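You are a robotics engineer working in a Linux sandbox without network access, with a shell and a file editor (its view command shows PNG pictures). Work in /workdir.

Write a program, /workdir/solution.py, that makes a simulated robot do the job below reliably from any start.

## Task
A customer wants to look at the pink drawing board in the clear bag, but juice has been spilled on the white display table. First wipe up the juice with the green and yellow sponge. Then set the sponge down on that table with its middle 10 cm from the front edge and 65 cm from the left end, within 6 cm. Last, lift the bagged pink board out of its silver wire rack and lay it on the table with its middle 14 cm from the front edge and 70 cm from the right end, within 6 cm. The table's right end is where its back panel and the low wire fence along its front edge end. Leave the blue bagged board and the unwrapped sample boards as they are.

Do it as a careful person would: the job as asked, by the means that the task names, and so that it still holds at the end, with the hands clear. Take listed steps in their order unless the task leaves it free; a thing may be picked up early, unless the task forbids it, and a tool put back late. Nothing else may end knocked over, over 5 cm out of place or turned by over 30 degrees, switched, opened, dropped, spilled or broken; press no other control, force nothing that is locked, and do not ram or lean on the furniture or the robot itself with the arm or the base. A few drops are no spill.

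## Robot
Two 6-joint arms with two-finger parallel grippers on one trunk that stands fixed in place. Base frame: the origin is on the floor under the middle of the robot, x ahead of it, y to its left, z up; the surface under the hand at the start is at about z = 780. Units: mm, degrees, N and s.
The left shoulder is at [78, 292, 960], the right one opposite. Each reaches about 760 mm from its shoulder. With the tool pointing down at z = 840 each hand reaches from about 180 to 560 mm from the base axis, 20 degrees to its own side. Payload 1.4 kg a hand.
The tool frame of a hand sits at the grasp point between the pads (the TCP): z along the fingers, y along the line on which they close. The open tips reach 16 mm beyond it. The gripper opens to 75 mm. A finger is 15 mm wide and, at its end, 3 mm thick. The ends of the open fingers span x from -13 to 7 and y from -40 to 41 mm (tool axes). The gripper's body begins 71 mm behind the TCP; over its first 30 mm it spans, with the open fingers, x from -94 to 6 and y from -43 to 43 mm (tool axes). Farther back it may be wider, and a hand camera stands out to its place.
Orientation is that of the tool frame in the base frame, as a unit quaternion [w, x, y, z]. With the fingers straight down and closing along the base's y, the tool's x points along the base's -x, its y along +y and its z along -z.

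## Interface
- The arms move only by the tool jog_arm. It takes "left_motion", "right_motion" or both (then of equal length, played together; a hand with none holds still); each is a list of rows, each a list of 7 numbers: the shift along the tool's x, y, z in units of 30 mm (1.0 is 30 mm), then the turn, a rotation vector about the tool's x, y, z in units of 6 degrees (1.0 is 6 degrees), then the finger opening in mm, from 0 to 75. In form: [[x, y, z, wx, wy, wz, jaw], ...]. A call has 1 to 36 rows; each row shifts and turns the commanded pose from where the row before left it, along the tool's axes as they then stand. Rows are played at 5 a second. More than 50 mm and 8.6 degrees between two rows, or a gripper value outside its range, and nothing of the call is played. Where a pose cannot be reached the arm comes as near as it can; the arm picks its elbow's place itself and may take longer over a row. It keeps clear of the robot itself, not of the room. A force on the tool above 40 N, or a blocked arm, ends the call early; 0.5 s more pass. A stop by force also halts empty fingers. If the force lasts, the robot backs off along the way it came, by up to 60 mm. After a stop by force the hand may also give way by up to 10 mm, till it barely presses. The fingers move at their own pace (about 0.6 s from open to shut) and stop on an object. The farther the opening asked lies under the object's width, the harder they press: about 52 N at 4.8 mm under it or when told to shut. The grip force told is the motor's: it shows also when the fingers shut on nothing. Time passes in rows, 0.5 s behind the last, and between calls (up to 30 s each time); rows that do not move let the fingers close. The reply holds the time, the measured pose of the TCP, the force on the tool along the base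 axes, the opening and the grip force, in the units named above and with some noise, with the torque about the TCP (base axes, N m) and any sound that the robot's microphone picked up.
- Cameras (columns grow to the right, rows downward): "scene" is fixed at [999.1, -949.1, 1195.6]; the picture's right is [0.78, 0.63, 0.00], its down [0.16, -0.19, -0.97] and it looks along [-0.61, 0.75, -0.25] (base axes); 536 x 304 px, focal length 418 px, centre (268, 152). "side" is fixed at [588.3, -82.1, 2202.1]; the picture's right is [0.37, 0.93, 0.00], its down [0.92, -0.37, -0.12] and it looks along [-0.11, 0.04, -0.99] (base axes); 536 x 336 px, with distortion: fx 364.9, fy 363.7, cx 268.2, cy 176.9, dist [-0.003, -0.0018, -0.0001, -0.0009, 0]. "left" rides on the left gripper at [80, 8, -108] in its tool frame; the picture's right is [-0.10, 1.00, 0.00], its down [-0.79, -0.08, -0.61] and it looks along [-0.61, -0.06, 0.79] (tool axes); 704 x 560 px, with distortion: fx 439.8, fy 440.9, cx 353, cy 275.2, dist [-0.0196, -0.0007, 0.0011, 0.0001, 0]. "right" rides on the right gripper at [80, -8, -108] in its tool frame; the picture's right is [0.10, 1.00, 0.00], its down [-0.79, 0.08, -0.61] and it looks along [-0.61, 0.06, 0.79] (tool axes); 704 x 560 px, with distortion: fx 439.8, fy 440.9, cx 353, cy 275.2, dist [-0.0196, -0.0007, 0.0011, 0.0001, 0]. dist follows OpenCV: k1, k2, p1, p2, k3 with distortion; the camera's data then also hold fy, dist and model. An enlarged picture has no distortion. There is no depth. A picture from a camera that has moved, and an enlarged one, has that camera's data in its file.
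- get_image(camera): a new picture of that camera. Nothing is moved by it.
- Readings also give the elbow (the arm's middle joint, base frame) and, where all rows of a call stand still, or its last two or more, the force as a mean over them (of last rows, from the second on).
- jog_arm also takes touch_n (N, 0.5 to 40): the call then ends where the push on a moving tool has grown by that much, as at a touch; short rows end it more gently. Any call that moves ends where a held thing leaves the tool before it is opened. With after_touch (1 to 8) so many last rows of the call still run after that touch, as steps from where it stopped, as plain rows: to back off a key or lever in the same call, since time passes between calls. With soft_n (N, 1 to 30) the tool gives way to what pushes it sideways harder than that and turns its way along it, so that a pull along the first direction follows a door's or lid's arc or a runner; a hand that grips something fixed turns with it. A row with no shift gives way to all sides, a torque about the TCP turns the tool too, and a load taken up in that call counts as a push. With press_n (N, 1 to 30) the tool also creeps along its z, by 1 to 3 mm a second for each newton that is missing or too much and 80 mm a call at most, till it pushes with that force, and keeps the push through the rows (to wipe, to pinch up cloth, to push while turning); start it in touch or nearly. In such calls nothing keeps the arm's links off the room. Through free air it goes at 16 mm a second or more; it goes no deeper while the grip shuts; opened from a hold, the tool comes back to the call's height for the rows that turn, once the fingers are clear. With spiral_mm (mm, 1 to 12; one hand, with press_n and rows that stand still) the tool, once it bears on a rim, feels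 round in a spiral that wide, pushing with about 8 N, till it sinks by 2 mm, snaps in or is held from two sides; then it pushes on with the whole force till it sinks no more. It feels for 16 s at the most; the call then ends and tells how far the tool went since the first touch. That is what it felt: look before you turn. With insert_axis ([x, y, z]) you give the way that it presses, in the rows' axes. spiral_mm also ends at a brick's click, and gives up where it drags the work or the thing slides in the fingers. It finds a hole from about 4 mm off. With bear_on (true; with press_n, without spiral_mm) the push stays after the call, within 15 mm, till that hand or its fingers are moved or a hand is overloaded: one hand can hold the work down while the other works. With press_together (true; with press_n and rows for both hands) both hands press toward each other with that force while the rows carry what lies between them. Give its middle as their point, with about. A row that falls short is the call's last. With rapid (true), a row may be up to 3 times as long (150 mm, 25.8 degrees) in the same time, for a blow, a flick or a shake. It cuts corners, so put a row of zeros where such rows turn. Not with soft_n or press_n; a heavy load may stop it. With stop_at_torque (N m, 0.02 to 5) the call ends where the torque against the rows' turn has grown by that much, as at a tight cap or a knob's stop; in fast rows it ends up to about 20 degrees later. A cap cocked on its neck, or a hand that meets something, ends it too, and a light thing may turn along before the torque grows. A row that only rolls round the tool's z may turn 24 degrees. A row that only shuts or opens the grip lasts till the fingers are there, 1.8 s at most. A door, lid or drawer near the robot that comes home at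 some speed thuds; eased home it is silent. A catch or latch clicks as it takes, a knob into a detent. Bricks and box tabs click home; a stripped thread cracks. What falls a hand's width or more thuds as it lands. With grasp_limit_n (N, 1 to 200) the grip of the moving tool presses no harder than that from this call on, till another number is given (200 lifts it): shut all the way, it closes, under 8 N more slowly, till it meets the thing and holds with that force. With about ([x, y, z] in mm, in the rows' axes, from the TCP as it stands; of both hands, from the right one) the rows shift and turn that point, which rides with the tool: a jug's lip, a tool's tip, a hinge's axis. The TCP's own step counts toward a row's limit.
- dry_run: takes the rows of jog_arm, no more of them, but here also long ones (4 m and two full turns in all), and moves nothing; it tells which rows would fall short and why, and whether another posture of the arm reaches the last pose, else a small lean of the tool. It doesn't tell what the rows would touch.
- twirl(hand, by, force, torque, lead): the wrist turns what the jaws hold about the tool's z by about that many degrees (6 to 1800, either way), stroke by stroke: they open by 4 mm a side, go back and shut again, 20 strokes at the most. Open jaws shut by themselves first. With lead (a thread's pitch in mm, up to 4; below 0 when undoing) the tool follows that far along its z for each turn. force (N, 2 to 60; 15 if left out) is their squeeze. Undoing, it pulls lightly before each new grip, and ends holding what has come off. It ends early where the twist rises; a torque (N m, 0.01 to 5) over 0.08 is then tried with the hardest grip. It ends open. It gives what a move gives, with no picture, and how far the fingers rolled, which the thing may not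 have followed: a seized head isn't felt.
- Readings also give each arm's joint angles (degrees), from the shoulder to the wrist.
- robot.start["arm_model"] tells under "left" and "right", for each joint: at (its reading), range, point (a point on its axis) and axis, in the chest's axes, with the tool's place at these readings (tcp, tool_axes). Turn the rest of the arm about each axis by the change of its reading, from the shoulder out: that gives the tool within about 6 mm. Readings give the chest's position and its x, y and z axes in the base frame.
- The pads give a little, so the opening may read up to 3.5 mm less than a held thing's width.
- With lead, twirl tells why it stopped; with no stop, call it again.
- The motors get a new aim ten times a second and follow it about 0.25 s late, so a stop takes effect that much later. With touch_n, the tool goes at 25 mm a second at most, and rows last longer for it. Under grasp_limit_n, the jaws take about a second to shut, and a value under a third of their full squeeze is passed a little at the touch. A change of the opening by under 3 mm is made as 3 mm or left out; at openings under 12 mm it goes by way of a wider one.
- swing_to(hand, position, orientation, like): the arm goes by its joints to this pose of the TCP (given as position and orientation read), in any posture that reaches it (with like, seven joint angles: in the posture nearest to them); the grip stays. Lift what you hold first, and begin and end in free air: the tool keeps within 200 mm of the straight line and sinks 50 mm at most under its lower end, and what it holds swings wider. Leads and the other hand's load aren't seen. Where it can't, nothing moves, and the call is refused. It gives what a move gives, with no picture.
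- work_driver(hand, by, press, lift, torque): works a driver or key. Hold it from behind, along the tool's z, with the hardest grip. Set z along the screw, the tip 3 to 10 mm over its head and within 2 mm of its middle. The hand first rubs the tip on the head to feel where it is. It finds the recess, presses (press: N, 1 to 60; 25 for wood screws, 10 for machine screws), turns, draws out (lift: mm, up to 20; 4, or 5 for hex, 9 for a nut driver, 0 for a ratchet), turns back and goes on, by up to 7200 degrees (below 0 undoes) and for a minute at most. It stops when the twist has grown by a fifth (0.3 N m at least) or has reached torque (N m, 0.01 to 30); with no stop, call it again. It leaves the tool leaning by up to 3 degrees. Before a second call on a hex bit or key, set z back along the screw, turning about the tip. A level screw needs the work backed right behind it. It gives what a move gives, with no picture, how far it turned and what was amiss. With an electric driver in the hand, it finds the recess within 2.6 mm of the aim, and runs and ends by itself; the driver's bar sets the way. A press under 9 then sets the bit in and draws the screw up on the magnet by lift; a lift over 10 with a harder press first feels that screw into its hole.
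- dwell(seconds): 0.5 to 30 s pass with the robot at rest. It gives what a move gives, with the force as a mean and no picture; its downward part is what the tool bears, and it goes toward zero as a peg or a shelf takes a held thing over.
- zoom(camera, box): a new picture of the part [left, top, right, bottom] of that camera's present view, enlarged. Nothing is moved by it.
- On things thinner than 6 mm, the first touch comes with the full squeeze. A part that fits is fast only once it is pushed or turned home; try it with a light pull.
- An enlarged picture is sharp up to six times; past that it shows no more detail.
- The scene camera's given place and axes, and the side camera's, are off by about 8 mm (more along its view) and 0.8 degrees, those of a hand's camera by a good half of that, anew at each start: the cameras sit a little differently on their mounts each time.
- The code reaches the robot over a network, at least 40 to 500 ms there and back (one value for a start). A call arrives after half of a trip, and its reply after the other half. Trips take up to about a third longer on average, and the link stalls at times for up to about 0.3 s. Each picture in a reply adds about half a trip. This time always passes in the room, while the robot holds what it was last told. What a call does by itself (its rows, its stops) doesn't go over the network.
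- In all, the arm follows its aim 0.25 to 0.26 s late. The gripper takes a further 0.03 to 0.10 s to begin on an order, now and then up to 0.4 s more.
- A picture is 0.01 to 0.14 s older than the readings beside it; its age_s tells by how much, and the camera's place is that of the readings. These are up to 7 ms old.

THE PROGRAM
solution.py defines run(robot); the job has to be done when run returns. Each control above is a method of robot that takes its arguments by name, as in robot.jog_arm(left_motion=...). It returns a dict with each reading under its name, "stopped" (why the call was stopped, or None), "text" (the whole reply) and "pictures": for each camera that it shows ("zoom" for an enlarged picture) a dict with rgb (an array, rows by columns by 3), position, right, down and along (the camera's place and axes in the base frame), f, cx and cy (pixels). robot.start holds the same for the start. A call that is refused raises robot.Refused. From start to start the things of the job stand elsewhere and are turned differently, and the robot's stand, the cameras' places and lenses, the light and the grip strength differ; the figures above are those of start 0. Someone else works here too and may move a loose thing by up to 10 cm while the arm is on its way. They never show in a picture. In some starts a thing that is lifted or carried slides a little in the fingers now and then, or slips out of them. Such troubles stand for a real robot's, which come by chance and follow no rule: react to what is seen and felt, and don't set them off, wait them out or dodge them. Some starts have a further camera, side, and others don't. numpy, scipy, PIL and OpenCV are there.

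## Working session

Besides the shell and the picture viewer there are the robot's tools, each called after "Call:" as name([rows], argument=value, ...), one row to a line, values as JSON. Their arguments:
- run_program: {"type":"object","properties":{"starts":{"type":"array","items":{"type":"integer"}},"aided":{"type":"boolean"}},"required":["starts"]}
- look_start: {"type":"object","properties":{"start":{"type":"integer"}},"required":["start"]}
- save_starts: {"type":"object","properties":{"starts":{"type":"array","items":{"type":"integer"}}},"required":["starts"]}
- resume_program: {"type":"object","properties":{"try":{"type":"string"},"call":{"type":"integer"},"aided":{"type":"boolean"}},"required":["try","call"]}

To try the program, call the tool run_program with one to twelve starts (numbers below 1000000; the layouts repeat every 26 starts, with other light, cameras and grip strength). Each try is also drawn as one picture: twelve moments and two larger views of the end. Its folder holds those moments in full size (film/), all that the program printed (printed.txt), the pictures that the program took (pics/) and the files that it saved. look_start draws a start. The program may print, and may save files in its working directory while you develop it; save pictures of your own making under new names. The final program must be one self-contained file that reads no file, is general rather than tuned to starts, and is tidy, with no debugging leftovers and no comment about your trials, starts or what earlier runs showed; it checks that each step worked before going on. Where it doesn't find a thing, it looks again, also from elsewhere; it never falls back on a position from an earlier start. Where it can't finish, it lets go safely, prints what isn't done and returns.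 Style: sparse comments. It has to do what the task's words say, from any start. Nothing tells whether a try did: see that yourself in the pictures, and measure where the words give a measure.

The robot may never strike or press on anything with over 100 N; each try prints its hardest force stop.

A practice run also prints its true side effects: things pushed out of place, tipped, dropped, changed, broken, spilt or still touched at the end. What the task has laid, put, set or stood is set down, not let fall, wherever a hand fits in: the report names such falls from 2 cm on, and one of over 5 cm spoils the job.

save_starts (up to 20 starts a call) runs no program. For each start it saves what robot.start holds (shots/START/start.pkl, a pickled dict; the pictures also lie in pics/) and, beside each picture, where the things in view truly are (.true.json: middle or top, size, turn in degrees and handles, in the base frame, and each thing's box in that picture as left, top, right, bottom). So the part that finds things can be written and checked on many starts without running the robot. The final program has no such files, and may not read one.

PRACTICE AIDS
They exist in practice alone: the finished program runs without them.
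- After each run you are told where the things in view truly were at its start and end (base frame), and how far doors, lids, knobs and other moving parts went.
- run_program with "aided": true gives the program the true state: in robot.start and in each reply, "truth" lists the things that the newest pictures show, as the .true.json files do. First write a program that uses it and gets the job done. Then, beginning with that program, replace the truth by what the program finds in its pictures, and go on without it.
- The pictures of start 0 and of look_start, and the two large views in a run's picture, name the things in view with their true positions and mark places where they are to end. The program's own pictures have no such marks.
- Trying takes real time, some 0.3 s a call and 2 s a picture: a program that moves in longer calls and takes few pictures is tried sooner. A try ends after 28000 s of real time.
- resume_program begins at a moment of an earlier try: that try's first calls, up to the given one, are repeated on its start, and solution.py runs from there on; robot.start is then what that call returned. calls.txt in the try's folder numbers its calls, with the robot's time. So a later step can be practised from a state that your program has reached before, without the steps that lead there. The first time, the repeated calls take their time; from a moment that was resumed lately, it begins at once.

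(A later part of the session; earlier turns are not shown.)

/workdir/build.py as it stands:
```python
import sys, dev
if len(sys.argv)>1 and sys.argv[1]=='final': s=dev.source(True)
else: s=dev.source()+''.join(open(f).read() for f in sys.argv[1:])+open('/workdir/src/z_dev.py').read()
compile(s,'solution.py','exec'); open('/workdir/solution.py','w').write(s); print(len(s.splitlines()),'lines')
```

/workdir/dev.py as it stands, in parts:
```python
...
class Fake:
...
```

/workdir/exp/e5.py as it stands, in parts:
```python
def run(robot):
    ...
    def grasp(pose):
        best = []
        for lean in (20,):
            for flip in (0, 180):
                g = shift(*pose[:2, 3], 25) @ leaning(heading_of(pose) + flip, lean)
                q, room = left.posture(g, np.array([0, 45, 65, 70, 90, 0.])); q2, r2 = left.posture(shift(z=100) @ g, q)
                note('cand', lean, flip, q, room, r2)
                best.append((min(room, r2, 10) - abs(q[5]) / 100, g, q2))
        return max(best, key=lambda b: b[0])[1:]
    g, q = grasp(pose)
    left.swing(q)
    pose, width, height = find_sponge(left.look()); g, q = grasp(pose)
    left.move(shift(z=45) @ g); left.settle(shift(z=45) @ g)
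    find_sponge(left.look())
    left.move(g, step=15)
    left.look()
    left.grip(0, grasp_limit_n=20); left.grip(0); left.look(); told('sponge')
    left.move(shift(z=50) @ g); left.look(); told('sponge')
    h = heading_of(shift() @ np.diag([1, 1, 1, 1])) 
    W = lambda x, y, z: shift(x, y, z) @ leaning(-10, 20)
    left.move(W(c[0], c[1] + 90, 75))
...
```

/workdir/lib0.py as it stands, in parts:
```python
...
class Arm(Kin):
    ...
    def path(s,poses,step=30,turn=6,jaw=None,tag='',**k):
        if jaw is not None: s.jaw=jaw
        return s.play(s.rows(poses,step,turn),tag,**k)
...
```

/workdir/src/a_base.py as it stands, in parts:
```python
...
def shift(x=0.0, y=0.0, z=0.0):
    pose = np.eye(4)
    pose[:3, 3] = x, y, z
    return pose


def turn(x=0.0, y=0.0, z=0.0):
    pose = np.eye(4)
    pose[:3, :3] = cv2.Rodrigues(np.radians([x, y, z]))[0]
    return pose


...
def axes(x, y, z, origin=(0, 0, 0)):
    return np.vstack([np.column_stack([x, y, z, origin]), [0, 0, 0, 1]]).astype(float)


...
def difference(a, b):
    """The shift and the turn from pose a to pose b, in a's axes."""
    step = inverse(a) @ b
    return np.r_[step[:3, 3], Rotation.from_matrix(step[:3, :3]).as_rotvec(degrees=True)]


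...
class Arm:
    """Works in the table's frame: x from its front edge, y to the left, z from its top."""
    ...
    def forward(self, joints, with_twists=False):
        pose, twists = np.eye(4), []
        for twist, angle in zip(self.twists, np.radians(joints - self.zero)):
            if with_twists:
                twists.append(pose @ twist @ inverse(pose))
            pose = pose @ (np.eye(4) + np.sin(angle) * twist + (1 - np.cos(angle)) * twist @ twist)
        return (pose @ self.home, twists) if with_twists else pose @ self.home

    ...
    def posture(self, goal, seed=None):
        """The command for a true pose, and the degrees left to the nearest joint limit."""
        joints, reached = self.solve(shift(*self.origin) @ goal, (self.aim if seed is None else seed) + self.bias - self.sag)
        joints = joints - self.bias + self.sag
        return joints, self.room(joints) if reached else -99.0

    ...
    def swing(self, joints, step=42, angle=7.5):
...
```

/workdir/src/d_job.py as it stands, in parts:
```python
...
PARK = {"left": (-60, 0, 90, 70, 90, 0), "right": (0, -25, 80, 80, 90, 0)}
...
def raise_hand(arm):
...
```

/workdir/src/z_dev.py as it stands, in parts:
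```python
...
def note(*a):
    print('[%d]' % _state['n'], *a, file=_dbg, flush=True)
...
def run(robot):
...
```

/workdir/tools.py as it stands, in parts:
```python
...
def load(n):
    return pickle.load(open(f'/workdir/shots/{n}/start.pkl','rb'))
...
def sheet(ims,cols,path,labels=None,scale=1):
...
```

```bash
cd /workdir; cat >> dev.py <<'E'
def load_log(run):
    d=sorted(glob.glob('/workdir/runs/%s*'%run))[0] if not run.startswith('/') else run
    return pickle.load(open(d+'/log.pkl','rb'))
def pics(run):
    return [(e[3],e[1]['camera'],list(e[2]['pictures'].values())[0],e[2]) for e in load_log(run) if e[0] in('get_image','zoom')]
def show(run,lo=0,hi=9999,cols=4,scale=0.5,path='/workdir/view/a.png'):
    P=[p for p in pics(run) if lo<=p[0]<=hi]; sheet([p[2]['rgb'] for p in P],cols,path,[p[0] for p in P],scale)
E
cut -c1-230 runs/008_start0/dbg.txt | head -60; python -c "
from dev import *; show('008')"
```

```text
[1] right play 10 {} p [ 519.4 -299.4  332.9] err [ 1.3  0.7  4.9 -0.1  0.5 -0.1] q [ 0.1 31.2 36.1 78.2 90.   0. ] F [ 6.7 -1.3  3.4] w 75.0 
[2] right play 7 {} p [ 275.6 -300.9  408.9] err [-2.2 -1.1  1.   0.1 -0.3  0.1] q [ -0.3 -24.8  79.9  79.6  89.8  -0.2] F [1.6 1.4 4.9] w 75.0 
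[3] right play 1 {} p [ 275.6 -300.6  408.9] err [-2.2 -0.4  1.  -0.1 -0.3  0. ] q [ -0.3 -24.8  79.9  79.6  89.7  -0.2] F [1.1 1.7 2.7] w 75.0 
[4] left play 11 {} p [213.3 562.7 260.4] err [ 2.3 -1.5  2.2 -0.   1.   0.1] q [-59.7   0.5  90.   70.5  90.1   0.2] F [ 1.4 -1.3 -3. ] w 75.0 
[5] right play 4 {} p [ 346.9 -433.   427.5] err [ 1.6  1.  -0.8 -0.1 -0.3 -0.3] q [-24.8  -0.9  56.3  81.3  90.   -0.2] F [-3.4  2.3 -9. ] w 75.0 
[7] right play 20 {} p [ 270.8 -201.5  507.5] err [-0.   1.8 -2.1 -0.1  0.2  0.3] q [ 24.8 -30.3  75.   75.4  75.  -99.8] F [0.6 0.5 3.8] w 75.0 
[9] right play 9 {} p [450.9 -43.6 266.4] err [ 0.1  0.4 -5.1  0.5 -0.6 -0.2] q [ 45.1  28.9  60.7  69.8 109.6 -75.3] F [-3.3 -4.8 -2.9] w 75.0 
[11] right play 4 {} p [382.8 -10.9 283.7] err [-0.2  0.2  2.  -0.4 -0.1  0.1] q [ 54.9   5.5  94.6  45.3 109.9 -94.8] F [3.6 6.2 2.9] w 75.0 
[13] right play 15 {} p [ 227.2 -132.5  340.8] err [-0.6  0.3  2.2  0.2 -0.3 -0.7] q [ 45.4 -15.2  85.7  81.2  90.4  -0.3] F [1.6 1.2 0.3] w 75.0 
[15] right play 7 {} p [196.1 -45.5 287.8] err [-0.6 -1.7 -2.6 -0.5 -0.5 -0.2] q [54.8 -0.8 85.3 81.8 90.1 54.6] F [ 1.3 -0.3  1.3] w 75.0 
[17] right play 7 {} p [279.5  40.1 207.5] err [ 1.   0.4 -3.3 -0.7 -0.4 -0.8] q [ 45.2   9.3 100.1  49.9  75.5  94.6] F [2.2 3.5 2.4] w 75.0 
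[19] right play 7 {} p [ 310.6 -112.3  348.1] err [-0.6 -2.1  6.1  0.6  0.3  0.5] q [20.3  0.3 76.  79.2 65.5 30.5] F [-3.1  1.3 -4.3] w 75.0 
[20] phases [-1.5  1.3  0.5 -1.6  1.4 -0.4  0.3] front [393.5  -3.5   7.1]
[20] right calibrated cost 13.8 [  0.4   0.2   1.   -1.3  -0.5   1.1   2.4   4.6  -9.1   0.5   0.1  -0.1 393.5  -4.3   7.4] tips [-1.2  1.  -0.3  1.3] [(22, 0.6), (21, 0.3), (20, 0.8), (19, 1.1), (29, 1.3), (20, 0.8), (32, 0.5)]
[20] right end -691.6803139104854
[21] right play 8 {} p [-166.1 -126.5  343.3] err [-1.7  0.5  0.3 -0.2 -0.3  0.5] q [ 44.9 -14.9  84.9  81.7  89.8   0.4] F [ 1.5 -0.2 -0.7] w 75.0 
[22] right play 7 {} p [-114.  -297.9  406.4] err [ 1.5 -1.5  2.8  0.3  0.4  0.4] q [ -0.4 -25.   80.7  79.7  90.    0.1] F [1.2 2.  2.8] w 75.0 
[23] left play 4 {} p [284.6 702.8 281.2] err [ 3.1 -1.3 -2.5  0.   0.3 -0.2] q [-59.9  29.2  51.   70.1  90.1  -9.7] F [-3.1 -6.4 -3.9] w 75.0 
[25] left play 4 {} p [317.1 600.7 277.5] err [-2.9  0.1  4.4  0.3 -0.1 -0.1] q [-40.3  20.7  64.7  74.4 109.6 -10.2] F [2.1 2.3 2. ] w 75.0 
[27] left play 10 {} p [343.4 495.2 205.5] err [ 1.3  2.1  0.1 -0.2  0.4 -0.6] q [-35.1  15.4  84.6  75.   75.5 -64.5] F [ 0.5  1.8 -0.1] w 75.0 
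[29] left play 17 {} p [367.7 105.6 266.4] err [-0.   0.   2.2  0.5 -0.3 -0.1] q [ 49.7   0.6  99.5  60.4 114.6 -94.9] F [ 2.8 -1.3  2.2] w 75.0 
[31] left play 25 {} p [398.8 132.3 191.6] err [ 2.2  0.1 -1.4 -0.  -0.2  0.6] q [ 25.4  24.7  75.2  75.1 100.2  54.8] F [-7.9  3.8 -4. ] w 75.0 
[33] left play 8 {} p [383.6 281.6 185.7] err [-2.5 -1.4  0.9 -0.1  0.3  0.2] q [ 10.4  20.7  84.4  75.2 100.2 -14.8] F [ 2.7 -2.4  1.4] w 75.0 
[35] left play 5 {} p [311.  298.1 299.6] err [-4.6 -1.7  3.  -0.1 -0.3  0.7] q [ 0.6 -9.3 89.8 79.2 90.3 -0.1] F [ 3.6 -1.2  3. ] w 75.0 
[36] phases [ 2.9  0.6 -2.8 -2.   0.1  0.8  0.3] front [394.3  -0.4  10.2]
[36] left calibrated cost 28.6 [  1.3   0.5  -0.3   0.2   4.   -2.4  -5.9   3.4   4.9  -0.2  -0.   -0.1 393.8   0.2   9.9] tips [-0.9 -0.4 -0.4 -1.5] [(16, 0.9), (23, 1.1), (27, 1.9), (19, 0.7), (17, 1.1), (19, 1.0), (20, 1.3)]
[36] left end 1108.0421708281428
[36] spill [114.5 156.    0. ] [72. 80.  0.]
[36] sponge [(np.float64(1.0), array([ 96. , 420.2,  16. ]), 176, 60.0), (np.float64(1.0), array([ 96. , 420.2,  16. ]), 176, 60.0)]
[36]    truth {'name': 'sponge', 'centre': [493.0, 415.0, 796.0], 'corners': [[539.0, 443.0, 783.0], [450.0, 447.0, 783.0], [447.0, 387.0, 783.0], [536.0, 383.0, 809.0]], 'top_z': 812.0}
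[36] cand 20 0 [-16.3  56.   61.2  81.4  92.3 164.6] -46.61891443337666 -46.6190293087017
[36] cand 20 180 [-17.6  38.4  93.4  29.   79.2 -16.6] 59.00273035014676 39.52687661616917
[37] left play 7 {} p [ 93.3 417.3 126.9] err [ 1.6 -3.1 -2.6 -0.4  0.5  0.2] q [-17.1  30.6  81.5  48.9  79.9 -16.4] F [-8.1 -3.4 -2.6] w 75.0 
[38] sponge []
[38] Traceback (most recent call last):
  File "solution.py", line 615, in run
    _run(Recorder(robot))
    ~~~~^^^^^^^^^^^^^^^^^
  File "solution.py", line 558, in run
    pose, width, height = find_sponge(left.look()); g, q = grasp(pose)
    ^^^^^^^^^^^^^^^^^^^
TypeError: cannot unpack non-iterable NoneType object

[38] cpu 2.59255646
```

View /workdir/view/a.png

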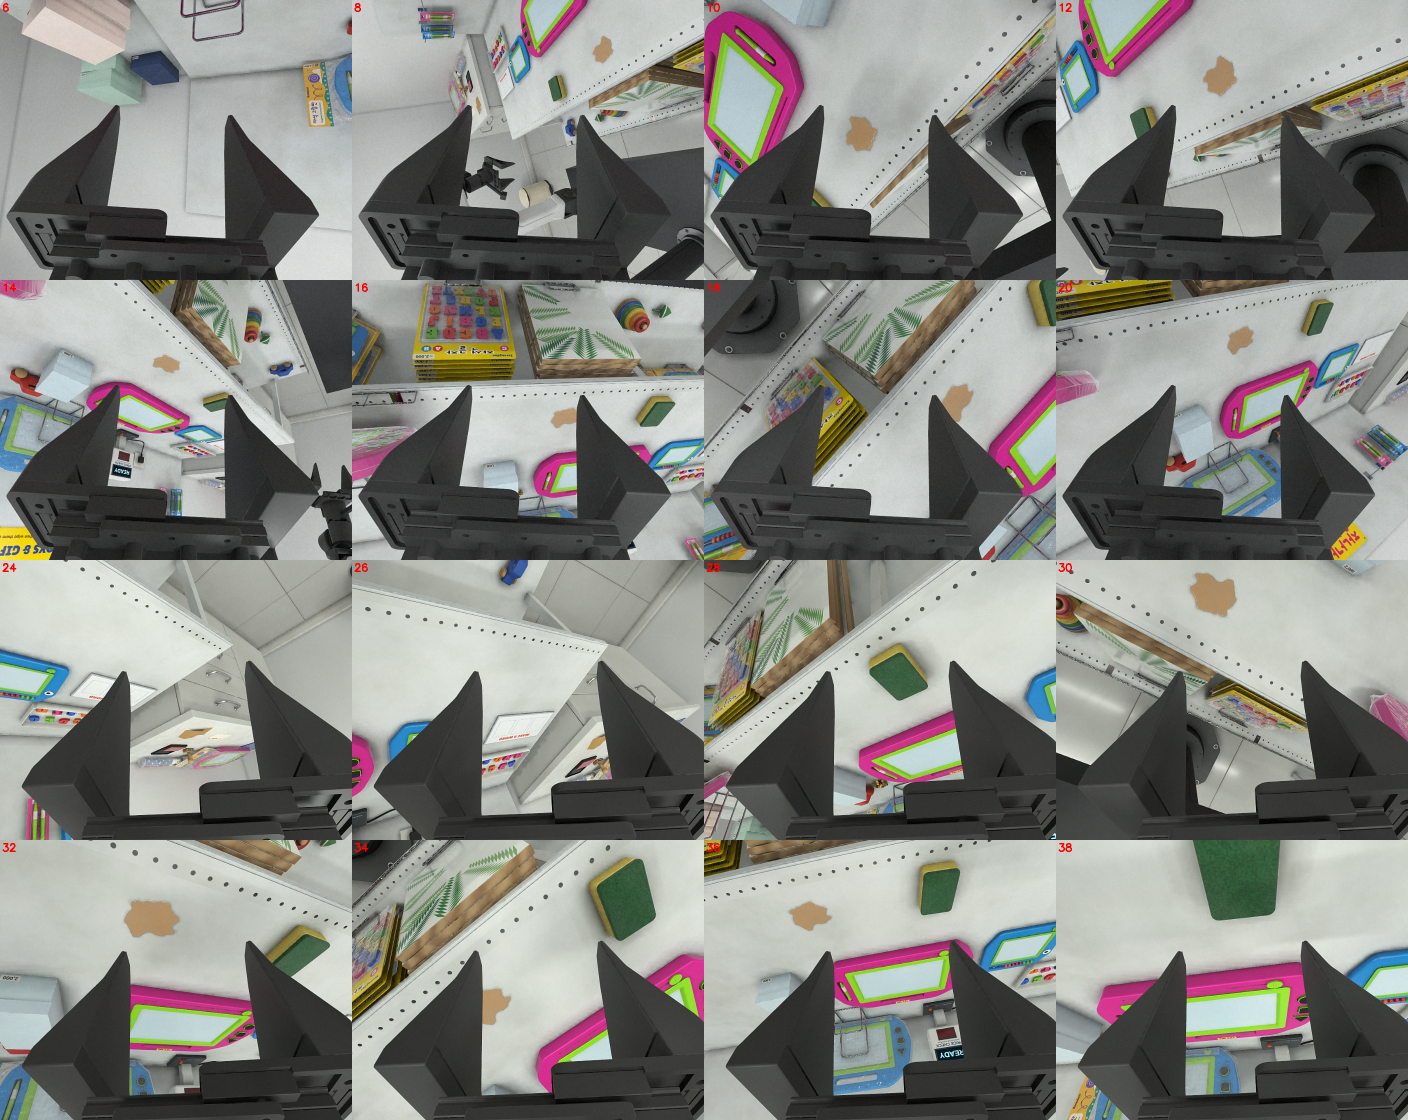

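```bash
cd /workdir; sed -i 's/left.posture(shift(z=100) @ g, q)/left.posture(g @ shift(z=-100), q)/; s/left.move(shift(z=45) @ g); left.settle(shift(z=45) @ g)/left.move(g @ shift(z=-45)); left.settle(g @ shift(z=-45))/' exp/e5.py; python build.py exp/e5.py
```

```text
620 lines
```

Call:
run_program(starts=[0], aided=true)

```text
start 0: the program ran to its end; ended at 116 s after 89 calls; force stops 0; side effects: none; picture: runs/009_start0/film.png
truly, at the start (base frame, mm): sponge middle [493.0, 415.0, 796.0]; display table front top [535.0, 400.0, 780.0], turned -90.0 degrees; bagged drawing board middle [418.0, -422.0, 908.0], turned -90.0 degrees; three-hoop board rack middle [583.0, -466.0, 864.0], turned -90.0 degrees; header card middle [421.0, -674.0, 922.0], turned to 14.2 degrees (shut 0.0, open 90.0); small gift box lid middle [770.0, -25.0, 848.0], turned -86.0 degrees; small gift box middle [770.0, -25.0, 819.0], turned -86.0 degrees; carded letter set middle [406.0, -108.0, 524.0], turned -90.0 degrees; carded letter set middle [393.0, -104.0, 524.0], turned -90.0 degrees; carded letter set middle [381.0, -100.0, 524.0], turned -90.0 degrees; carded letter set middle [368.0, -108.0, 524.0], turned -90.0 degrees; carded blue doodle pad middle [480.0, -528.0, 527.0], turned -126.0 degrees; carded letter set middle [356.0, -104.0, 524.0], turned -90.0 degrees; carded blue doodle pad middle [411.0, -514.0, 527.0], turned -126.0 degrees; carded letter set middle [343.0, -100.0, 524.0], turned -90.0 degrees
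truly, at the end (base frame, mm): sponge middle [503.0, 449.0, 796.0]; display table front top [535.0, 400.0, 780.0], turned -90.0 degrees; bagged drawing board middle [418.0, -422.0, 908.0], turned -90.0 degrees; eraser slider middle [689.0, 445.0, 810.0], slid to 0.0 (shut 0.0, open 250.0); round magnet stamp middle [757.0, 503.0, 807.0], turned 90.0 degrees; square magnet stamp middle [805.0, 507.0, 807.0], turned 90.0 degrees; sample drawing board middle [820.0, 320.0, 795.0], turned -90.0 degrees; doodle pad slider middle [688.0, 748.0, 796.0], slid to 0.0 (shut 0.0, open 126.0); triangle magnet stamp middle [853.0, 503.0, 807.0], turned 90.0 degrees; sample doodle pad middle [772.0, 686.0, 788.0], turned -90.0 degrees; leaf picture middle [405.0, 215.0, 534.0], turned -90.0 degrees; leaf picture middle [390.0, 220.0, 534.0], turned -90.0 degrees; leaf picture middle [374.0, 210.0, 534.0], turned -90.0 degrees; leaf picture middle [359.0, 215.0, 534.0], turned -90.0 degrees; leaf picture middle [343.0, 220.0, 534.0], turned -90.0 degrees; red ring middle [381.0, 520.0, 460.0], turned -89.0 degrees
truly, parts that move: header card turns from 0 (shut) to 90 (open) degrees: 14.2 at the start, 14.2 to 14.2 on the way, 14.2 at the end; eraser slider slides from 0 (shut) to 250 (open) mm: 0 at the start, 0 to 0 on the way, 0 at the end; doodle pad slider slides from 0 (shut) to 126 (open) mm: 0 at the start, 0 to 0 on the way, 0 at the end
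```

```bash
cd /workdir; cut -c1-230 runs/009_start0/dbg.txt | sed -n '/^\[37/,$p' | sed 's/left play/L/; s/corners.*top_z/top/' ; python -c "
from dev import *; show('009',37)"
```

```text
[37] L 7 {} p [ 62.7 420.6 124.6] err [-2.9 -1.7 -5.  -0.6 -0.4  0.1] q [-18.8  23.7  92.5  44.1  79.2 -17.9] F [ 4.7 -0.7  2.7] w 75.0 
[38] sponge [(np.float64(2.2), array([ 99. , 420.8,  16. ]), 177, 60.0)]
[38] cand 20 0 [ -16.3   57.    59.3   82.4   91.9 -194.4] -76.36434461186894 -99.0
[38] cand 20 180 [-17.5  39.   92.3  29.3  79.6 -15.5] 58.74593138826548 44.09320854781818
[39] L 2 {} p [ 83.5 423.5  72.2] err [-1.4  1.9 -4.7  0.1 -0.2  0.1] q [-18.5  31.7  92.8  36.   79.1 -16.6] F [-1.1  0.7  2.6] w 75.0 
[40] L 1 {} p [ 85.8 420.9  70.2] err [-3.1 -0.5 -2.  -0.3 -0.6 -0. ] q [-18.   31.8  93.2  35.   79.5 -15.9] F [1.9 2.2 0.9] w 75.0 
[41] L 1 {} p [ 83.6 420.7  65.6] err [ 0.6 -0.8  1.6 -0.   0.1 -0.2] q [-18.1  32.3  93.4  35.   79.4 -15.9] F [-5.5 -1.7 -0.2] w 75.0 
[42] sponge [(np.float64(1.3), array([ 97. , 419.5,  16. ]), 177, 60.0)]
[43] L 4 {} p [ 92.6 419.5  20.3] err [ 7.6 -1.6  2.3  0.3  0.9 -0.1] q [-17.6  39.   93.4  29.2  79.5 -15.6] F [-8.3 -2.9  1.6] w 75.0 
[45] L 2 {'grasp_limit_n': 20} p [ 97.3 421.1  22.4] err [ 2.5  0.2  1.8  0.   0.3 -0.2] q [-17.6  39.2  92.6  29.1  79.6 -15.5] F [-1.1  0.1  1.3] w 29.1 
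[46] L 2 {} p [ 97.6 419.8  22.4] err [ 2.2 -1.1  1.9 -0.   0.3 -0.1] q [-17.4  39.2  92.6  29.1  79.7 -15.4] F [0.  0.4 1.7] w 26.7 
[47]    truth {'name': 'sponge', 'centre': [496.0, 416.0, 797.0], 'top': 814.0}
[48] L 2 {} p [ 95.1 419.   59.1] err [ 9.  -1.9 13.6  0.4  1.6 -0.2] q [-17.4  36.3  88.2  37.7  79.7 -15.4] F [ 0.  -0.4 -2.1] w 24.9 
[49]    truth {'name': 'sponge', 'centre': [492.0, 415.0, 829.0], 'top': 848.0}
[50] L 6 {} p [112.5 246.4  72.4] err [ 2.9  0.   1.8  0.4  0.1 -0.1] q [ 5.3 34.5 88.3 36.9 84.4 -0.8] F [-7.1  1.7  0. ] w 24.9 
[51] L 3 {} p [113.3 245.8  32.9] err [ 1.8 -0.4  1.6  0.3  0.2  0. ] q [ 5.4 38.2 91.8 29.8 84.5 -0.8] F [-0.9  0.4  1.4] w 24.9 
[52] L 1 {} p [113.2 245.8  29. ] err [ 1.5 -0.4  0.6  0.3  0.1  0. ] q [ 5.4 38.5 92.3 28.9 84.5 -0.8] F [0.8 0.5 1.1] w 24.9 
[53] L 2 {} p [113.2 245.8  29. ] err [ 1.5 -0.4  0.6  0.3  0.1  0. ] q [ 5.4 38.5 92.3 28.9 84.5 -0.8] F [0.3 0.4 1.6] w 24.9 
[54] L 1 {} p [113.8 245.7  26.6] err [ 0.1 -0.4 -1.7  0.3 -0.1  0. ] q [ 5.4 38.7 92.6 28.2 84.5 -0.8] F [ 1.3 -0.2  3.7] w 24.9 
[55] L 2 {} p [113.8 245.7  26.6] err [ 0.1 -0.4 -1.7  0.3 -0.1  0. ] q [ 5.4 38.7 92.6 28.2 84.5 -0.8] F [-1.4  0.5  2.9] w 24.9 
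[56] L 1 {} p [113.9 245.7  24.1] err [-0.9 -0.4 -4.1  0.3 -0.2  0. ] q [ 5.4 38.9 92.9 27.6 84.5 -0.8] F [0.2 0.6 4.2] w 24.9 
[57] L 2 {} p [113.9 245.7  24.1] err [-0.9 -0.4 -4.1  0.3 -0.2  0. ] q [ 5.4 38.9 92.9 27.6 84.5 -0.8] F [-0.3  0.3  4.1] w 24.9 
[58] L 1 {} p [114.7 245.6  22.1] err [-2.7 -0.3 -6.6  0.3 -0.3  0. ] q [ 5.4 39.2 92.9 27.2 84.5 -0.8] F [-1.8  1.   6. ] w 24.9 
[59] L 2 {} p [114.7 245.6  22.1] err [-2.7 -0.3 -6.6  0.3 -0.3  0. ] q [ 5.4 39.2 92.9 27.2 84.5 -0.8] F [-1.8  0.7  5.3] w 24.9 
[60] L 1 {} p [115.6 245.5  20.5] err [-4.7 -0.3 -9.5  0.3 -0.5  0.1] q [ 5.4 39.4 93.  26.7 84.5 -0.8] F [-4.   1.9  6.1] w 24.9 
[61] L 2 {} p [115.4 245.5  19.8] err [-4.2 -0.3 -8.9  0.3 -0.4  0. ] q [ 5.4 39.5 93.  26.7 84.5 -0.8] F [-2.8  0.7  7. ] w 24.9 
[62] L 1 {} p [116.  244.7  18.5] err [ -6.2  -1.  -12.1   0.3  -0.5   0.1] q [ 5.5 39.7 93.  26.4 84.5 -0.8] F [-4.7  0.6  8.8] w 25.2 
[63] L 2 {} p [116.  244.7  18.5] err [ -6.2  -1.  -12.1   0.3  -0.5   0.1] q [ 5.5 39.7 93.  26.4 84.5 -0.8] F [-3.2  0.7  7.8] w 25.2 
[64]    truth {'name': 'sponge', 'centre': [514.0, 241.0, 796.0], 'top': 813.0}
[65] right play 7 {} p [-165.  -128.9  345.4] err [-1.1 -1.8 -1.3 -0.1 -0.8 -0.1] q [ 44.4 -15.5  85.2  81.5  89.6  -0.6] F [ 2.6 -0.6  4. ] w 75.0 
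[66] L 11 {} p [130.2  97.   19.2] err [-17.6  13.6  -8.7  -2.1  -2.9  -0.3] q [23.7 49.6 75.2 33.1 93.8 16.5] F [-6.9  6.8  5.4] w 24.9 
[67]    truth {'name': 'sponge', 'centre': [530.0, 96.0, 797.0], 'top': 815.0}
[68] L 2 {} p [107.9  92.7  36.8] err [15.1  5.4 19.2 -1.4  2.6  0.5] q [24.6 48.7 71.7 42.8 92.  17.1] F [ 0.7  0.  -2.9] w 24.9 
[69] L 10 {} p [112.4 353.5  67.1] err [ 6.  -2.9 11.5  0.1  1.4 -0.2] q [ -8.6  36.3  86.3  39.2  80.4 -13.9] F [-5.  -1.2 -0.3] w 24.9 
[70] wet 0 1.0
[71] L 4 {} p [114.3 244.7  34.9] err [ 1.7 -1.3  4.8  0.2  0.3  0.2] q [ 5.6 38.3 91.1 30.5 84.7 -0.8] F [-7.2  1.2  0.8] w 24.9 
[72] L 3 {} p [118.4 244.2  20. ] err [ -9.   -1.1 -12.7   0.1  -0.8   0.2] q [ 5.6 39.8 92.5 26.5 84.7 -0.8] F [-2.2  0.7  8.2] w 24.9 
[73] L 11 {} p [130.9  96.1  18.6] err [-18.1  12.8  -7.9  -2.1  -3.2  -0.1] q [23.8 49.6 75.4 32.6 93.9 16.4] F [-7.1  7.   5.9] w 24.9 
[74]    truth {'name': 'sponge', 'centre': [532.0, 95.0, 797.0], 'top': 815.0}
[75] L 2 {} p [108.5  93.2  35.3] err [15.2  6.  20.8 -1.3  2.7  0.6] q [24.5 48.9 71.7 42.6 91.9 16.9] F [-2.3  2.3 -4. ] w 24.9 
[76] L 10 {} p [108.7 353.8  65. ] err [10.2 -3.2 12.3  0.2  2.  -0.4] q [ -8.7  36.2  86.9  39.3  80.4 -13.9] F [-3.2 -1.9 -2.2] w 24.9 
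[77] wet 0 1.0
[78] L 4 {} p [112.9 244.7  35.3] err [ 2.9 -1.6  3.9  0.3  0.2  0.4] q [ 5.6 37.9 91.7 30.2 84.6 -1. ] F [-6.2  1.3  0.9] w 24.9 
[79] L 3 {} p [117.2 244.1  19.1] err [ -7.6  -1.4 -12.2   0.2  -0.9   0.3] q [ 5.6 39.6 93.1 26.  84.6 -0.9] F [-1.8  1.1  9.5] w 24.9 
[80] L 11 {} p [131.3  97.2  18.7] err [-18.3  14.   -7.9  -2.2  -3.3  -0.2] q [23.7 49.5 75.6 32.4 94.  16.4] F [-5.2  6.6  6.1] w 24.9 
[81]    truth {'name': 'sponge', 'centre': [532.0, 96.0, 797.0], 'top': 815.0}
[82] L 2 {} p [110.8  91.   36.9] err [12.2  4.3 20.1 -1.3  2.5  0.6] q [24.6 49.3 70.6 43.1 91.9 17. ] F [-1.1  1.4 -4. ] w 24.9 
[83] L 10 {} p [109.  353.2  63.2] err [10.4 -3.7 14.1  0.2  2.  -0.5] q [ -8.6  36.4  87.   39.   80.5 -13.7] F [-2.4 -0.5 -2.4] w 24.9 
[84] wet 0 1.0
[85] L 4 {} p [ 97.9 453.1  64.2] err [ 4.9 -5.7  4.4  0.4  0.8  0.3] q [-21.2  37.7  84.8  38.2  82.3  -7.3] F [ 0.3 -0.1  0.2] w 24.9 
[86] L 5 {} p [102.8 454.8  25.4] err [-3.  -4.8 -2.6  0.2 -0.5  0.4] q [-21.2  41.1  88.7  29.6  82.3  -7.3] F [-0.6 -0.4  4.4] w 24.9 
[87] L 2 {} p [ 99.3 454.4  16.5] err [ 3.3 -4.6  4.6  0.3  0.5  0.2] q [-21.3  42.1  89.   29.3  82.3  -7.3] F [-1.6 -1.2  2.1] w 75.0 
[88] L 4 {} p [ 98.2 453.9 101.1] err [ 9.  -4.9 16.9  0.5  1.9  0. ] q [-21.3  36.6  77.8  47.4  82.3  -7.2] F [ 0.2 -0.4 -2.1] w 75.0 
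[89]    truth {'name': 'sponge', 'centre': [503.0, 449.0, 796.0], 'top': 812.0}
[89] cpu 3.465248055
```

View /workdir/view/a.png

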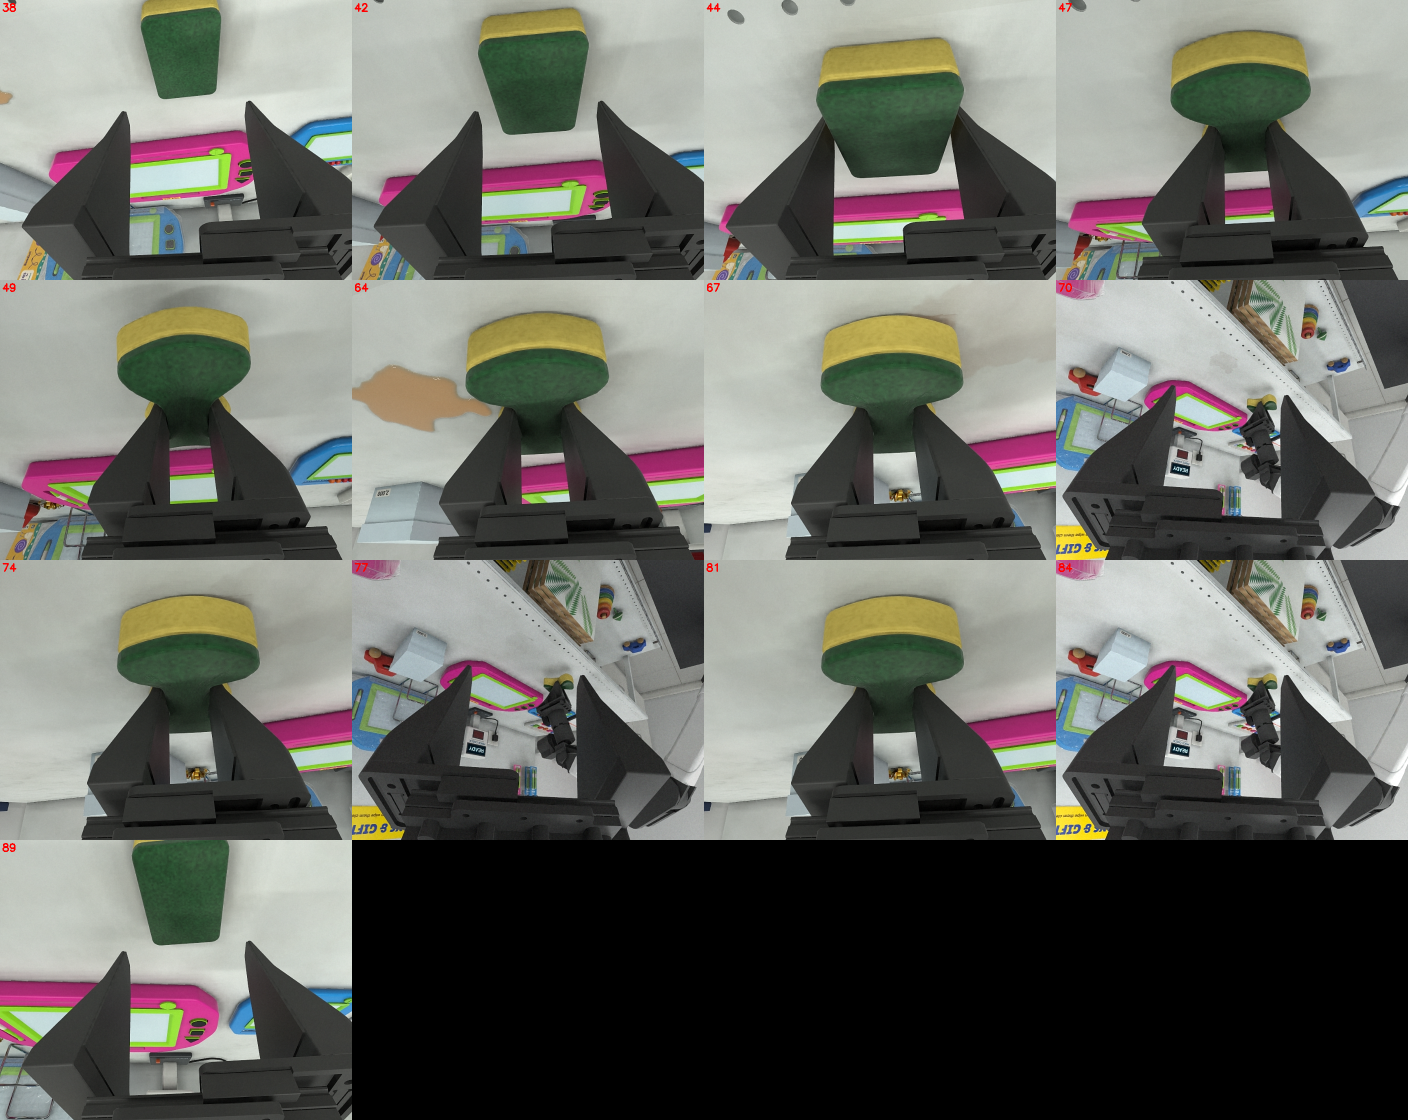

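```bash
cd /workdir; cat > /tmp/r.py <<'E'
import sys; sys.path.insert(0,'/workdir')
from dev import *
st=pickle.load(open('shots/0/start.pkl','rb')); arm=Arm(Fake(st),'right')
FACE_UP=axes([0,-1,0],[-1,0,0],[0,0,-1])
def hold(b,u=0,v=118): return shift(u,v,0)@turn(z=-b)@axes([1,0,0],[0,0,1],[0,-1,0])
def lay(cx,cy,phi,th): return shift(cx,cy,0)@turn(z=phi)@shift(145)@turn(y=th)@shift(-145,0,18)@FACE_UP
for b,phi,cx,cy in [(0,0,140,0),(10,0,140,0),(10,0,105,40),(10,8,105,20),(0,8,105,20),(20,8,105,20),(-10,8,105,20),(-20,0,105,40),(-30,0,105,40),(10,0,110,80),(0,0,110,80)]:
    out=[]
    for dx,dy in[(0,-50),(0,0),(0,50),(50,-50),(50,0),(50,50)]:
        arm.origin=np.array([395+dx,dy,780.]); q=np.array([45,30,100,-30,90,-90.]); best=None
        for th in range(40,-11,-1):
            q,room=arm.posture(lay(cx,cy,phi,th)@hold(b),q)
            if room<2: break
            best=(th,q.copy())
        out.append(best[0] if best else None)
        if dx==0 and dy==0: qq=best[1] if best else q
    print('beta',b,'phi',phi,cx,cy,out,qq)
E
python /tmp/r.py
```

```text
beta 0 phi 0 140 0 [6, 3, -1, 4, 1, -3] [ 60.8  64.7 114.9 -83.4 150.6 -84.7]
beta 10 phi 0 140 0 [9, 5, 2, 7, 3, -1] [ 59.   59.6 123.7 -85.8 138.7 -83.5]
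beta 10 phi 0 105 40 [7, 4, 0, 6, 2, -2] [ 66.7  62.3 117.9 -83.1 146.4 -83.4]
beta 10 phi 8 105 20 [11, 8, 5, 10, 7, 3] [ 61.8  52.1 134.  -85.2 133.2 -81.1]
beta 0 phi 8 105 20 [9, 5, 2, 7, 4, 0] [ 64.4  59.  125.5 -85.6 146.  -82.5]
beta 20 phi 8 105 20 [14, 11, 7, 12, 9, 6] [ 57.9  45.3 140.7 -84.2 119.  -80.4]
beta -10 phi 8 105 20 [6, 3, 0, 5, 1, -2] [ 65.6  64.1 116.5 -82.9 157.5 -83.4]
beta -20 phi 0 105 40 [0, None, None, -1, None, None] [ 56.8  73.3   9.6  86.8 142.1 -29. ]
beta -30 phi 0 105 40 [None, None, None, None, None, None] [ 56.7  66.4  28.2  85.6 146.4 -20.8]
beta 10 phi 0 110 80 [4, 0, -4, 3, -2, -9] [ 68.5  72.8 102.9 -85.8 148.5 -90. ]
beta 0 phi 0 110 80 [2, -1, None, 0, -4, None] [ 69.3  77.4  92.5 -82.8 159.2 -92.6]
```

```bash
cd /workdir; cat > exp/e6.py <<'E'

FACE_UP=axes([0,-1,0],[-1,0,0],[0,0,-1])
def hold(b,u=0,v=118): return shift(u,v,0)@turn(z=-b)@axes([1,0,0],[0,0,1],[0,-1,0])
def lay(cx,cy,phi,th): return shift(cx,cy,0)@turn(z=phi)@shift(145)@turn(y=th)@shift(-145,0,18)@FACE_UP
def run(robot):
    left, right = Arm(robot, 'left'), Arm(robot, 'right')
    raise_hand(right)
    left.swing(PARK['left'])
    right.swing((45,-15,85,82,90,0))
    right.origin=np.array([395,0,780.])
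    q,room=right.posture(lay(140,0,0,40)@hold(10),np.array([45,30,100,-30,90,-90.])); right.swing(q)
    for b,phi,cx,cy in [(0,0,140,0),(10,0,140,0),(20,0,140,0),(30,0,140,0),(10,0,105,40),(10,8,105,20),(20,8,105,20),(30,8,105,20),(10,0,110,80),(20,0,110,80),(30,0,110,80)]:
      for dx,dy in [(0,-50),(0,50),(50,-50)]:
        right.origin=np.array([395+dx,dy,780.]); ths=list(range(40,-1,-2))
        poses=[right.forward(right.aim)]+[shift(*right.origin)@lay(cx,cy,phi,th)@hold(b) for th in ths]
        rows=[(difference(a,c)/[30,30,30,6,6,6]).tolist()+[75.] for a,c in zip(poses,poses[1:])]
        r=robot.dry_run(right_motion=rows); note(b,phi,cx,cy,dx,dy,r['text'].replace('\n',' | ')[:420])
E
python build.py exp/e6.py
```

```text
588 lines
```

Call:
run_program(starts=[0], aided=true)

```text
start 0: the program ran to its end; ended at 16 s after 39 calls; force stops 0; side effects: sponge was laid on the spill, not wiped over it; picture: runs/010_start0/film.png
truly, at the start (base frame, mm): sponge middle [493.0, 415.0, 796.0]; display table front top [535.0, 400.0, 780.0], turned -90.0 degrees; bagged drawing board middle [418.0, -422.0, 908.0], turned -90.0 degrees; three-hoop board rack middle [583.0, -466.0, 864.0], turned -90.0 degrees; header card middle [421.0, -674.0, 922.0], turned to 14.2 degrees (shut 0.0, open 90.0); small gift box lid middle [770.0, -25.0, 848.0], turned -86.0 degrees; small gift box middle [770.0, -25.0, 819.0], turned -86.0 degrees; carded letter set middle [406.0, -108.0, 524.0], turned -90.0 degrees; carded letter set middle [393.0, -104.0, 524.0], turned -90.0 degrees; carded letter set middle [381.0, -100.0, 524.0], turned -90.0 degrees; carded letter set middle [368.0, -108.0, 524.0], turned -90.0 degrees; carded blue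 doodle pad middle [480.0, -528.0, 527.0], turned -126.0 degrees; carded letter set middle [356.0, -104.0, 524.0], turned -90.0 degrees; carded blue doodle pad middle [411.0, -514.0, 527.0], turned -126.0 degrees; carded letter set middle [343.0, -100.0, 524.0], turned -90.0 degrees
truly, at the end (base frame, mm): sponge middle [493.0, 415.0, 796.0]; display table front top [535.0, 400.0, 780.0], turned -90.0 degrees; bagged drawing board middle [418.0, -422.0, 908.0], turned -90.0 degrees; small gift box lid middle [770.0, -25.0, 848.0], turned -86.0 degrees; small gift box middle [770.0, -25.0, 819.0], turned -86.0 degrees; magnet pen middle [810.0, 143.0, 805.0], turned 0.0 degrees
truly, parts that move: header card turns from 0 (shut) to 90 (open) degrees: 14.2 at the start, 14.2 to 14.2 on the way, 14.2 at the end
```

```bash
cd /workdir; cut -c1-330 runs/010_start0/dbg.txt | tail -n +6
```

```text
[6] right play 9 {} p [ 93.8  -0.3 190. ] err [-0.7 -4.6 -5.6  0.1 -0.6  0.7] q [ 46.4  25.8  93.1  15.1 114.8 -58.5] F [-4.5 -4.6  1. ] w 75.0 
[7] 0 0 140 0 0 -50 right hand would fall short: row 20, 21 (row 20: joint 4 at its end (1 is at the shoulder); short by 10.0 mm and 3.0 degrees; no clear posture reaches the last pose from here; it does with the tool turned by [0.0, 11.0, -11.0] degrees about the base axes)
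[8] 0 0 140 0 0 50 every row is in reach
[9] 0 0 140 0 50 -50 right hand would fall short: row 20, 21 (row 20: joint 4 at its end (1 is at the shoulder); short by 4.0 mm and 1.0 degrees; no clear posture reaches the last pose from here; it does with the tool turned by [0.0, 0.0, -15.0] degrees about the base axes)
[10] 10 0 140 0 0 -50 right hand would fall short: row 18, 19, 20, 21 (row 18: joint 4 at its end (1 is at the shoulder); short by 7.0 mm and 2.0 degrees; no clear posture reaches the last pose from here; it does with the tool turned by [-2.0, 10.0, -11.0] degrees about the base axes)
[11] 10 0 140 0 0 50 every row is in reach
[12] 10 0 140 0 50 -50 right hand would fall short: row 19, 20, 21 (row 19: joint 4 at its end (1 is at the shoulder); short by 7.0 mm and 2.0 degrees; no clear posture reaches the last pose from here; it does with the tool turned by [-2.0, 10.0, -11.0] degrees about the base axes)
[13] 20 0 140 0 0 -50 right hand would fall short: row 17, 18, 19, 20, 21 (row 17: joint 4 at its end (1 is at the shoulder); short by 10.0 mm and 2.0 degrees; no clear posture reaches the last pose from here; it does with the tool turned by [-7.0, 20.0, -21.0] degrees about the base axes)
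[14] 20 0 140 0 0 50 right hand would fall short: row 20, 21 (row 20: joint 4 at its end (1 is at the shoulder); short by 4.0 mm and 1.0 degrees; no clear posture reaches the last pose from here; it does with the tool turned by [0.0, 0.0, -15.0] degrees about the base axes)
[15] 20 0 140 0 50 -50 right hand would fall short: row 18, 19, 20, 21 (row 18: joint 4 at its end (1 is at the shoulder); short by 9.0 mm and 2.0 degrees; no clear posture reaches the last pose from here; it does with the tool turned by [-4.0, 10.0, -11.0] degrees about the base axes)
[16] 30 0 140 0 0 -50 right hand would fall short: row 16, 17, 18, 19, 20, 21 (row 16: joint 4 at its end (1 is at the shoulder); short by 11.0 mm and 2.0 degrees; no clear posture reaches the last pose from here; it does with the tool turned by [-11.0, 18.0, -21.0] degrees about the base axes)
[17] 30 0 140 0 0 50 right hand would fall short: row 19, 20, 21 (row 19: joint 4 at its end (1 is at the shoulder); short by 8.0 mm and 2.0 degrees; no clear posture reaches the last pose from here; it does with the tool turned by [-5.0, 9.0, -11.0] degrees about the base axes)
[18] 30 0 140 0 50 -50 right hand would fall short: row 17, 18, 19, 20, 21 (row 17: joint 4 at its end (1 is at the shoulder); short by 9.0 mm and 2.0 degrees; no clear posture reaches the last pose from here; it does with the tool turned by [-5.0, 9.0, -11.0] degrees about the base axes)
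[19] 10 0 105 40 0 -50 right hand would fall short: row 17, 18, 19, 20, 21 (row 17: the arm would meet the robot's body; short by 9.0 mm and 2.0 degrees; no clear posture reaches the last pose from here; it does with the tool turned by [-4.0, 21.0, -21.0] degrees about the base axes)
[20] 10 0 105 40 0 50 right hand would fall short: row 17, 18, 19, 20, 21 (row 17: the arm would meet the robot's body; short by 8.0 mm and 2.0 degrees; no clear posture reaches the last pose from here; it does with the tool turned by [-4.0, 21.0, -21.0] degrees about the base axes)
[21] 10 0 105 40 50 -50 right hand would fall short: row 20, 21 (row 20: joint 4 at its end (1 is at the shoulder); short by 11.0 mm and 2.0 degrees; no clear posture reaches the last pose from here; it does with the tool turned by [0.0, 0.0, -15.0] degrees about the base axes)
[22] 10 8 105 20 0 -50 right hand would fall short: row 16, 17, 18, 19, 20, 21 (row 16: the arm would meet the robot's body; short by 5.0 mm and 1.0 degrees; no clear posture reaches the last pose from here; it does with the tool turned by [-7.0, 20.0, -21.0] degrees about the base axes)
[23] 10 8 105 20 0 50 right hand would fall short: row 17, 18, 19, 20, 21 (row 17: the arm would meet the robot's body; short by 12.0 mm and 3.0 degrees; no clear posture reaches the last pose from here; it does with the tool turned by [-7.0, 20.0, -21.0] degrees about the base axes)
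[24] 10 8 105 20 50 -50 right hand would fall short: row 17, 18, 19, 20, 21 (row 17: joint 4 at its end (1 is at the shoulder); short by 3.0 mm and 1.0 degrees; no clear posture reaches the last pose from here; it does with the tool turned by [-3.0, 10.0, -11.0] degrees about the base axes)
[25] 20 8 105 20 0 -50 right hand would fall short: row 16, 17, 18, 19, 20, 21 (row 16: joint 4 at its end (1 is at the shoulder); short by 12.0 mm and 3.0 degrees; no clear posture reaches the last pose from here; it does with the tool turned by [-14.0, 26.0, 0.0] degrees about the base axes)
[26] 20 8 105 20 0 50 right hand would fall short: row 16, 17, 18, 19, 20, 21 (row 16: the arm would meet the robot's body; short by 4.0 mm and 1.0 degrees; no clear posture reaches the last pose from here; it does with the tool turned by [-10.0, 19.0, -21.0] degrees about the base axes)
[27] 20 8 105 20 50 -50 right hand would fall short: row 16, 17, 18, 19, 20, 21 (row 16: joint 4 at its end (1 is at the shoulder); short by 3.0 mm and 1.0 degrees; no clear posture reaches the last pose from here; it does with the tool turned by [-7.0, 13.0, 0.0] degrees about the base axes)
[28] 30 8 105 20 0 -50 right hand would fall short: row 15, 16, 17, 18, 19, 20, 21 (row 15: joint 4 at its end (1 is at the shoulder); short by 11.0 mm and 2.0 degrees; no clear posture reaches the last pose from here; it does with the tool turned by [-19.0, 24.0, 0.0] degrees about the base axes)
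[29] 30 8 105 20 0 50 right hand would fall short: row 16, 17, 18, 19, 20, 21 (row 16: the arm would meet the robot's body; short by 3.0 mm and 1.0 degrees; no clear posture reaches the last pose from here; it does with the tool turned by [-19.0, 24.0, 0.0] degrees about the base axes)
[30] 30 8 105 20 50 -50 right hand would fall short: row 16, 17, 18, 19, 20, 21 (row 16: joint 4 at its end (1 is at the shoulder); short by 10.0 mm and 2.0 degrees; no clear posture reaches the last pose from here; it does with the tool turned by [-13.0, 17.0, -21.0] degrees about the base axes)
[31] 10 0 110 80 0 -50 right hand would fall short: row 17, 18, 19, 20, 21 (row 17: the arm would meet the robot's body; short by 9.0 mm and 2.0 degrees; no clear posture reaches the last pose from here; it does with the tool turned by [0.0, 0.0, -30.0] degrees about the base axes)
[32] 10 0 110 80 0 50 right hand would fall short: row 17, 18, 19, 20, 21 (row 17: the arm would meet the robot's body; short by 6.0 mm and 1.0 degrees; no clear posture reaches the last pose from here; it does with the tool turned by [-5.0, 30.0, 0.0] degrees about the base axes)
[33] 10 0 110 80 50 -50 right hand would fall short: row 21 (row 21: joint 4 at its end (1 is at the shoulder); short by 5.0 mm and 1.0 degrees; no clear posture reaches the last pose from here; it does with the tool turned by [0.0, 0.0, -15.0] degrees about the base axes)
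[34] 20 0 110 80 0 -50 right hand would fall short: row 17, 18, 19, 20, 21 (row 17: the arm would meet the robot's body; short by 12.0 mm and 2.0 degrees; no clear posture reaches the last pose from here; it does with the tool turned by [-7.0, 20.0, -21.0] degrees about the base axes)
[35] 20 0 110 80 0 50 right hand would fall short: row 17, 18, 19, 20, 21 (row 17: the arm would meet the robot's body; short by 8.0 mm and 2.0 degrees; no clear posture reaches the last pose from here; it does with the tool turned by [-7.0, 20.0, -21.0] degrees about the base axes)
[36] 20 0 110 80 50 -50 right hand would fall short: row 20, 21 (row 20: joint 4 at its end (1 is at the shoulder); short by 7.0 mm and 2.0 degrees; no clear posture reaches the last pose from here; it does with the tool turned by [0.0, 0.0, -15.0] degrees about the base axes)
[37] 30 0 110 80 0 -50 right hand would fall short: row 16, 17, 18, 19, 20, 21 (row 16: the arm would meet the robot's body; short by 5.0 mm and 1.0 degrees; no clear posture reaches the last pose from here; it does with the tool turned by [-11.0, 18.0, -21.0] degrees about the base axes)
[38] 30 0 110 80 0 50 right hand would fall short: row 17, 18, 19, 20, 21 (row 17: the arm would meet the robot's body; short by 9.0 mm and 2.0 degrees; no clear posture reaches the last pose from here; it does with the tool turned by [-11.0, 18.0, -21.0] degrees about the base axes)
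[39] 30 0 110 80 50 -50 right hand would fall short: row 19, 20, 21 (row 19: joint 4 at its end (1 is at the shoulder); short by 10.0 mm and 2.0 degrees; no clear posture reaches the last pose from here; it does with the tool turned by [-5.0, 9.0, -11.0] degrees about the base axes)
[39] cpu 0.606627781
```

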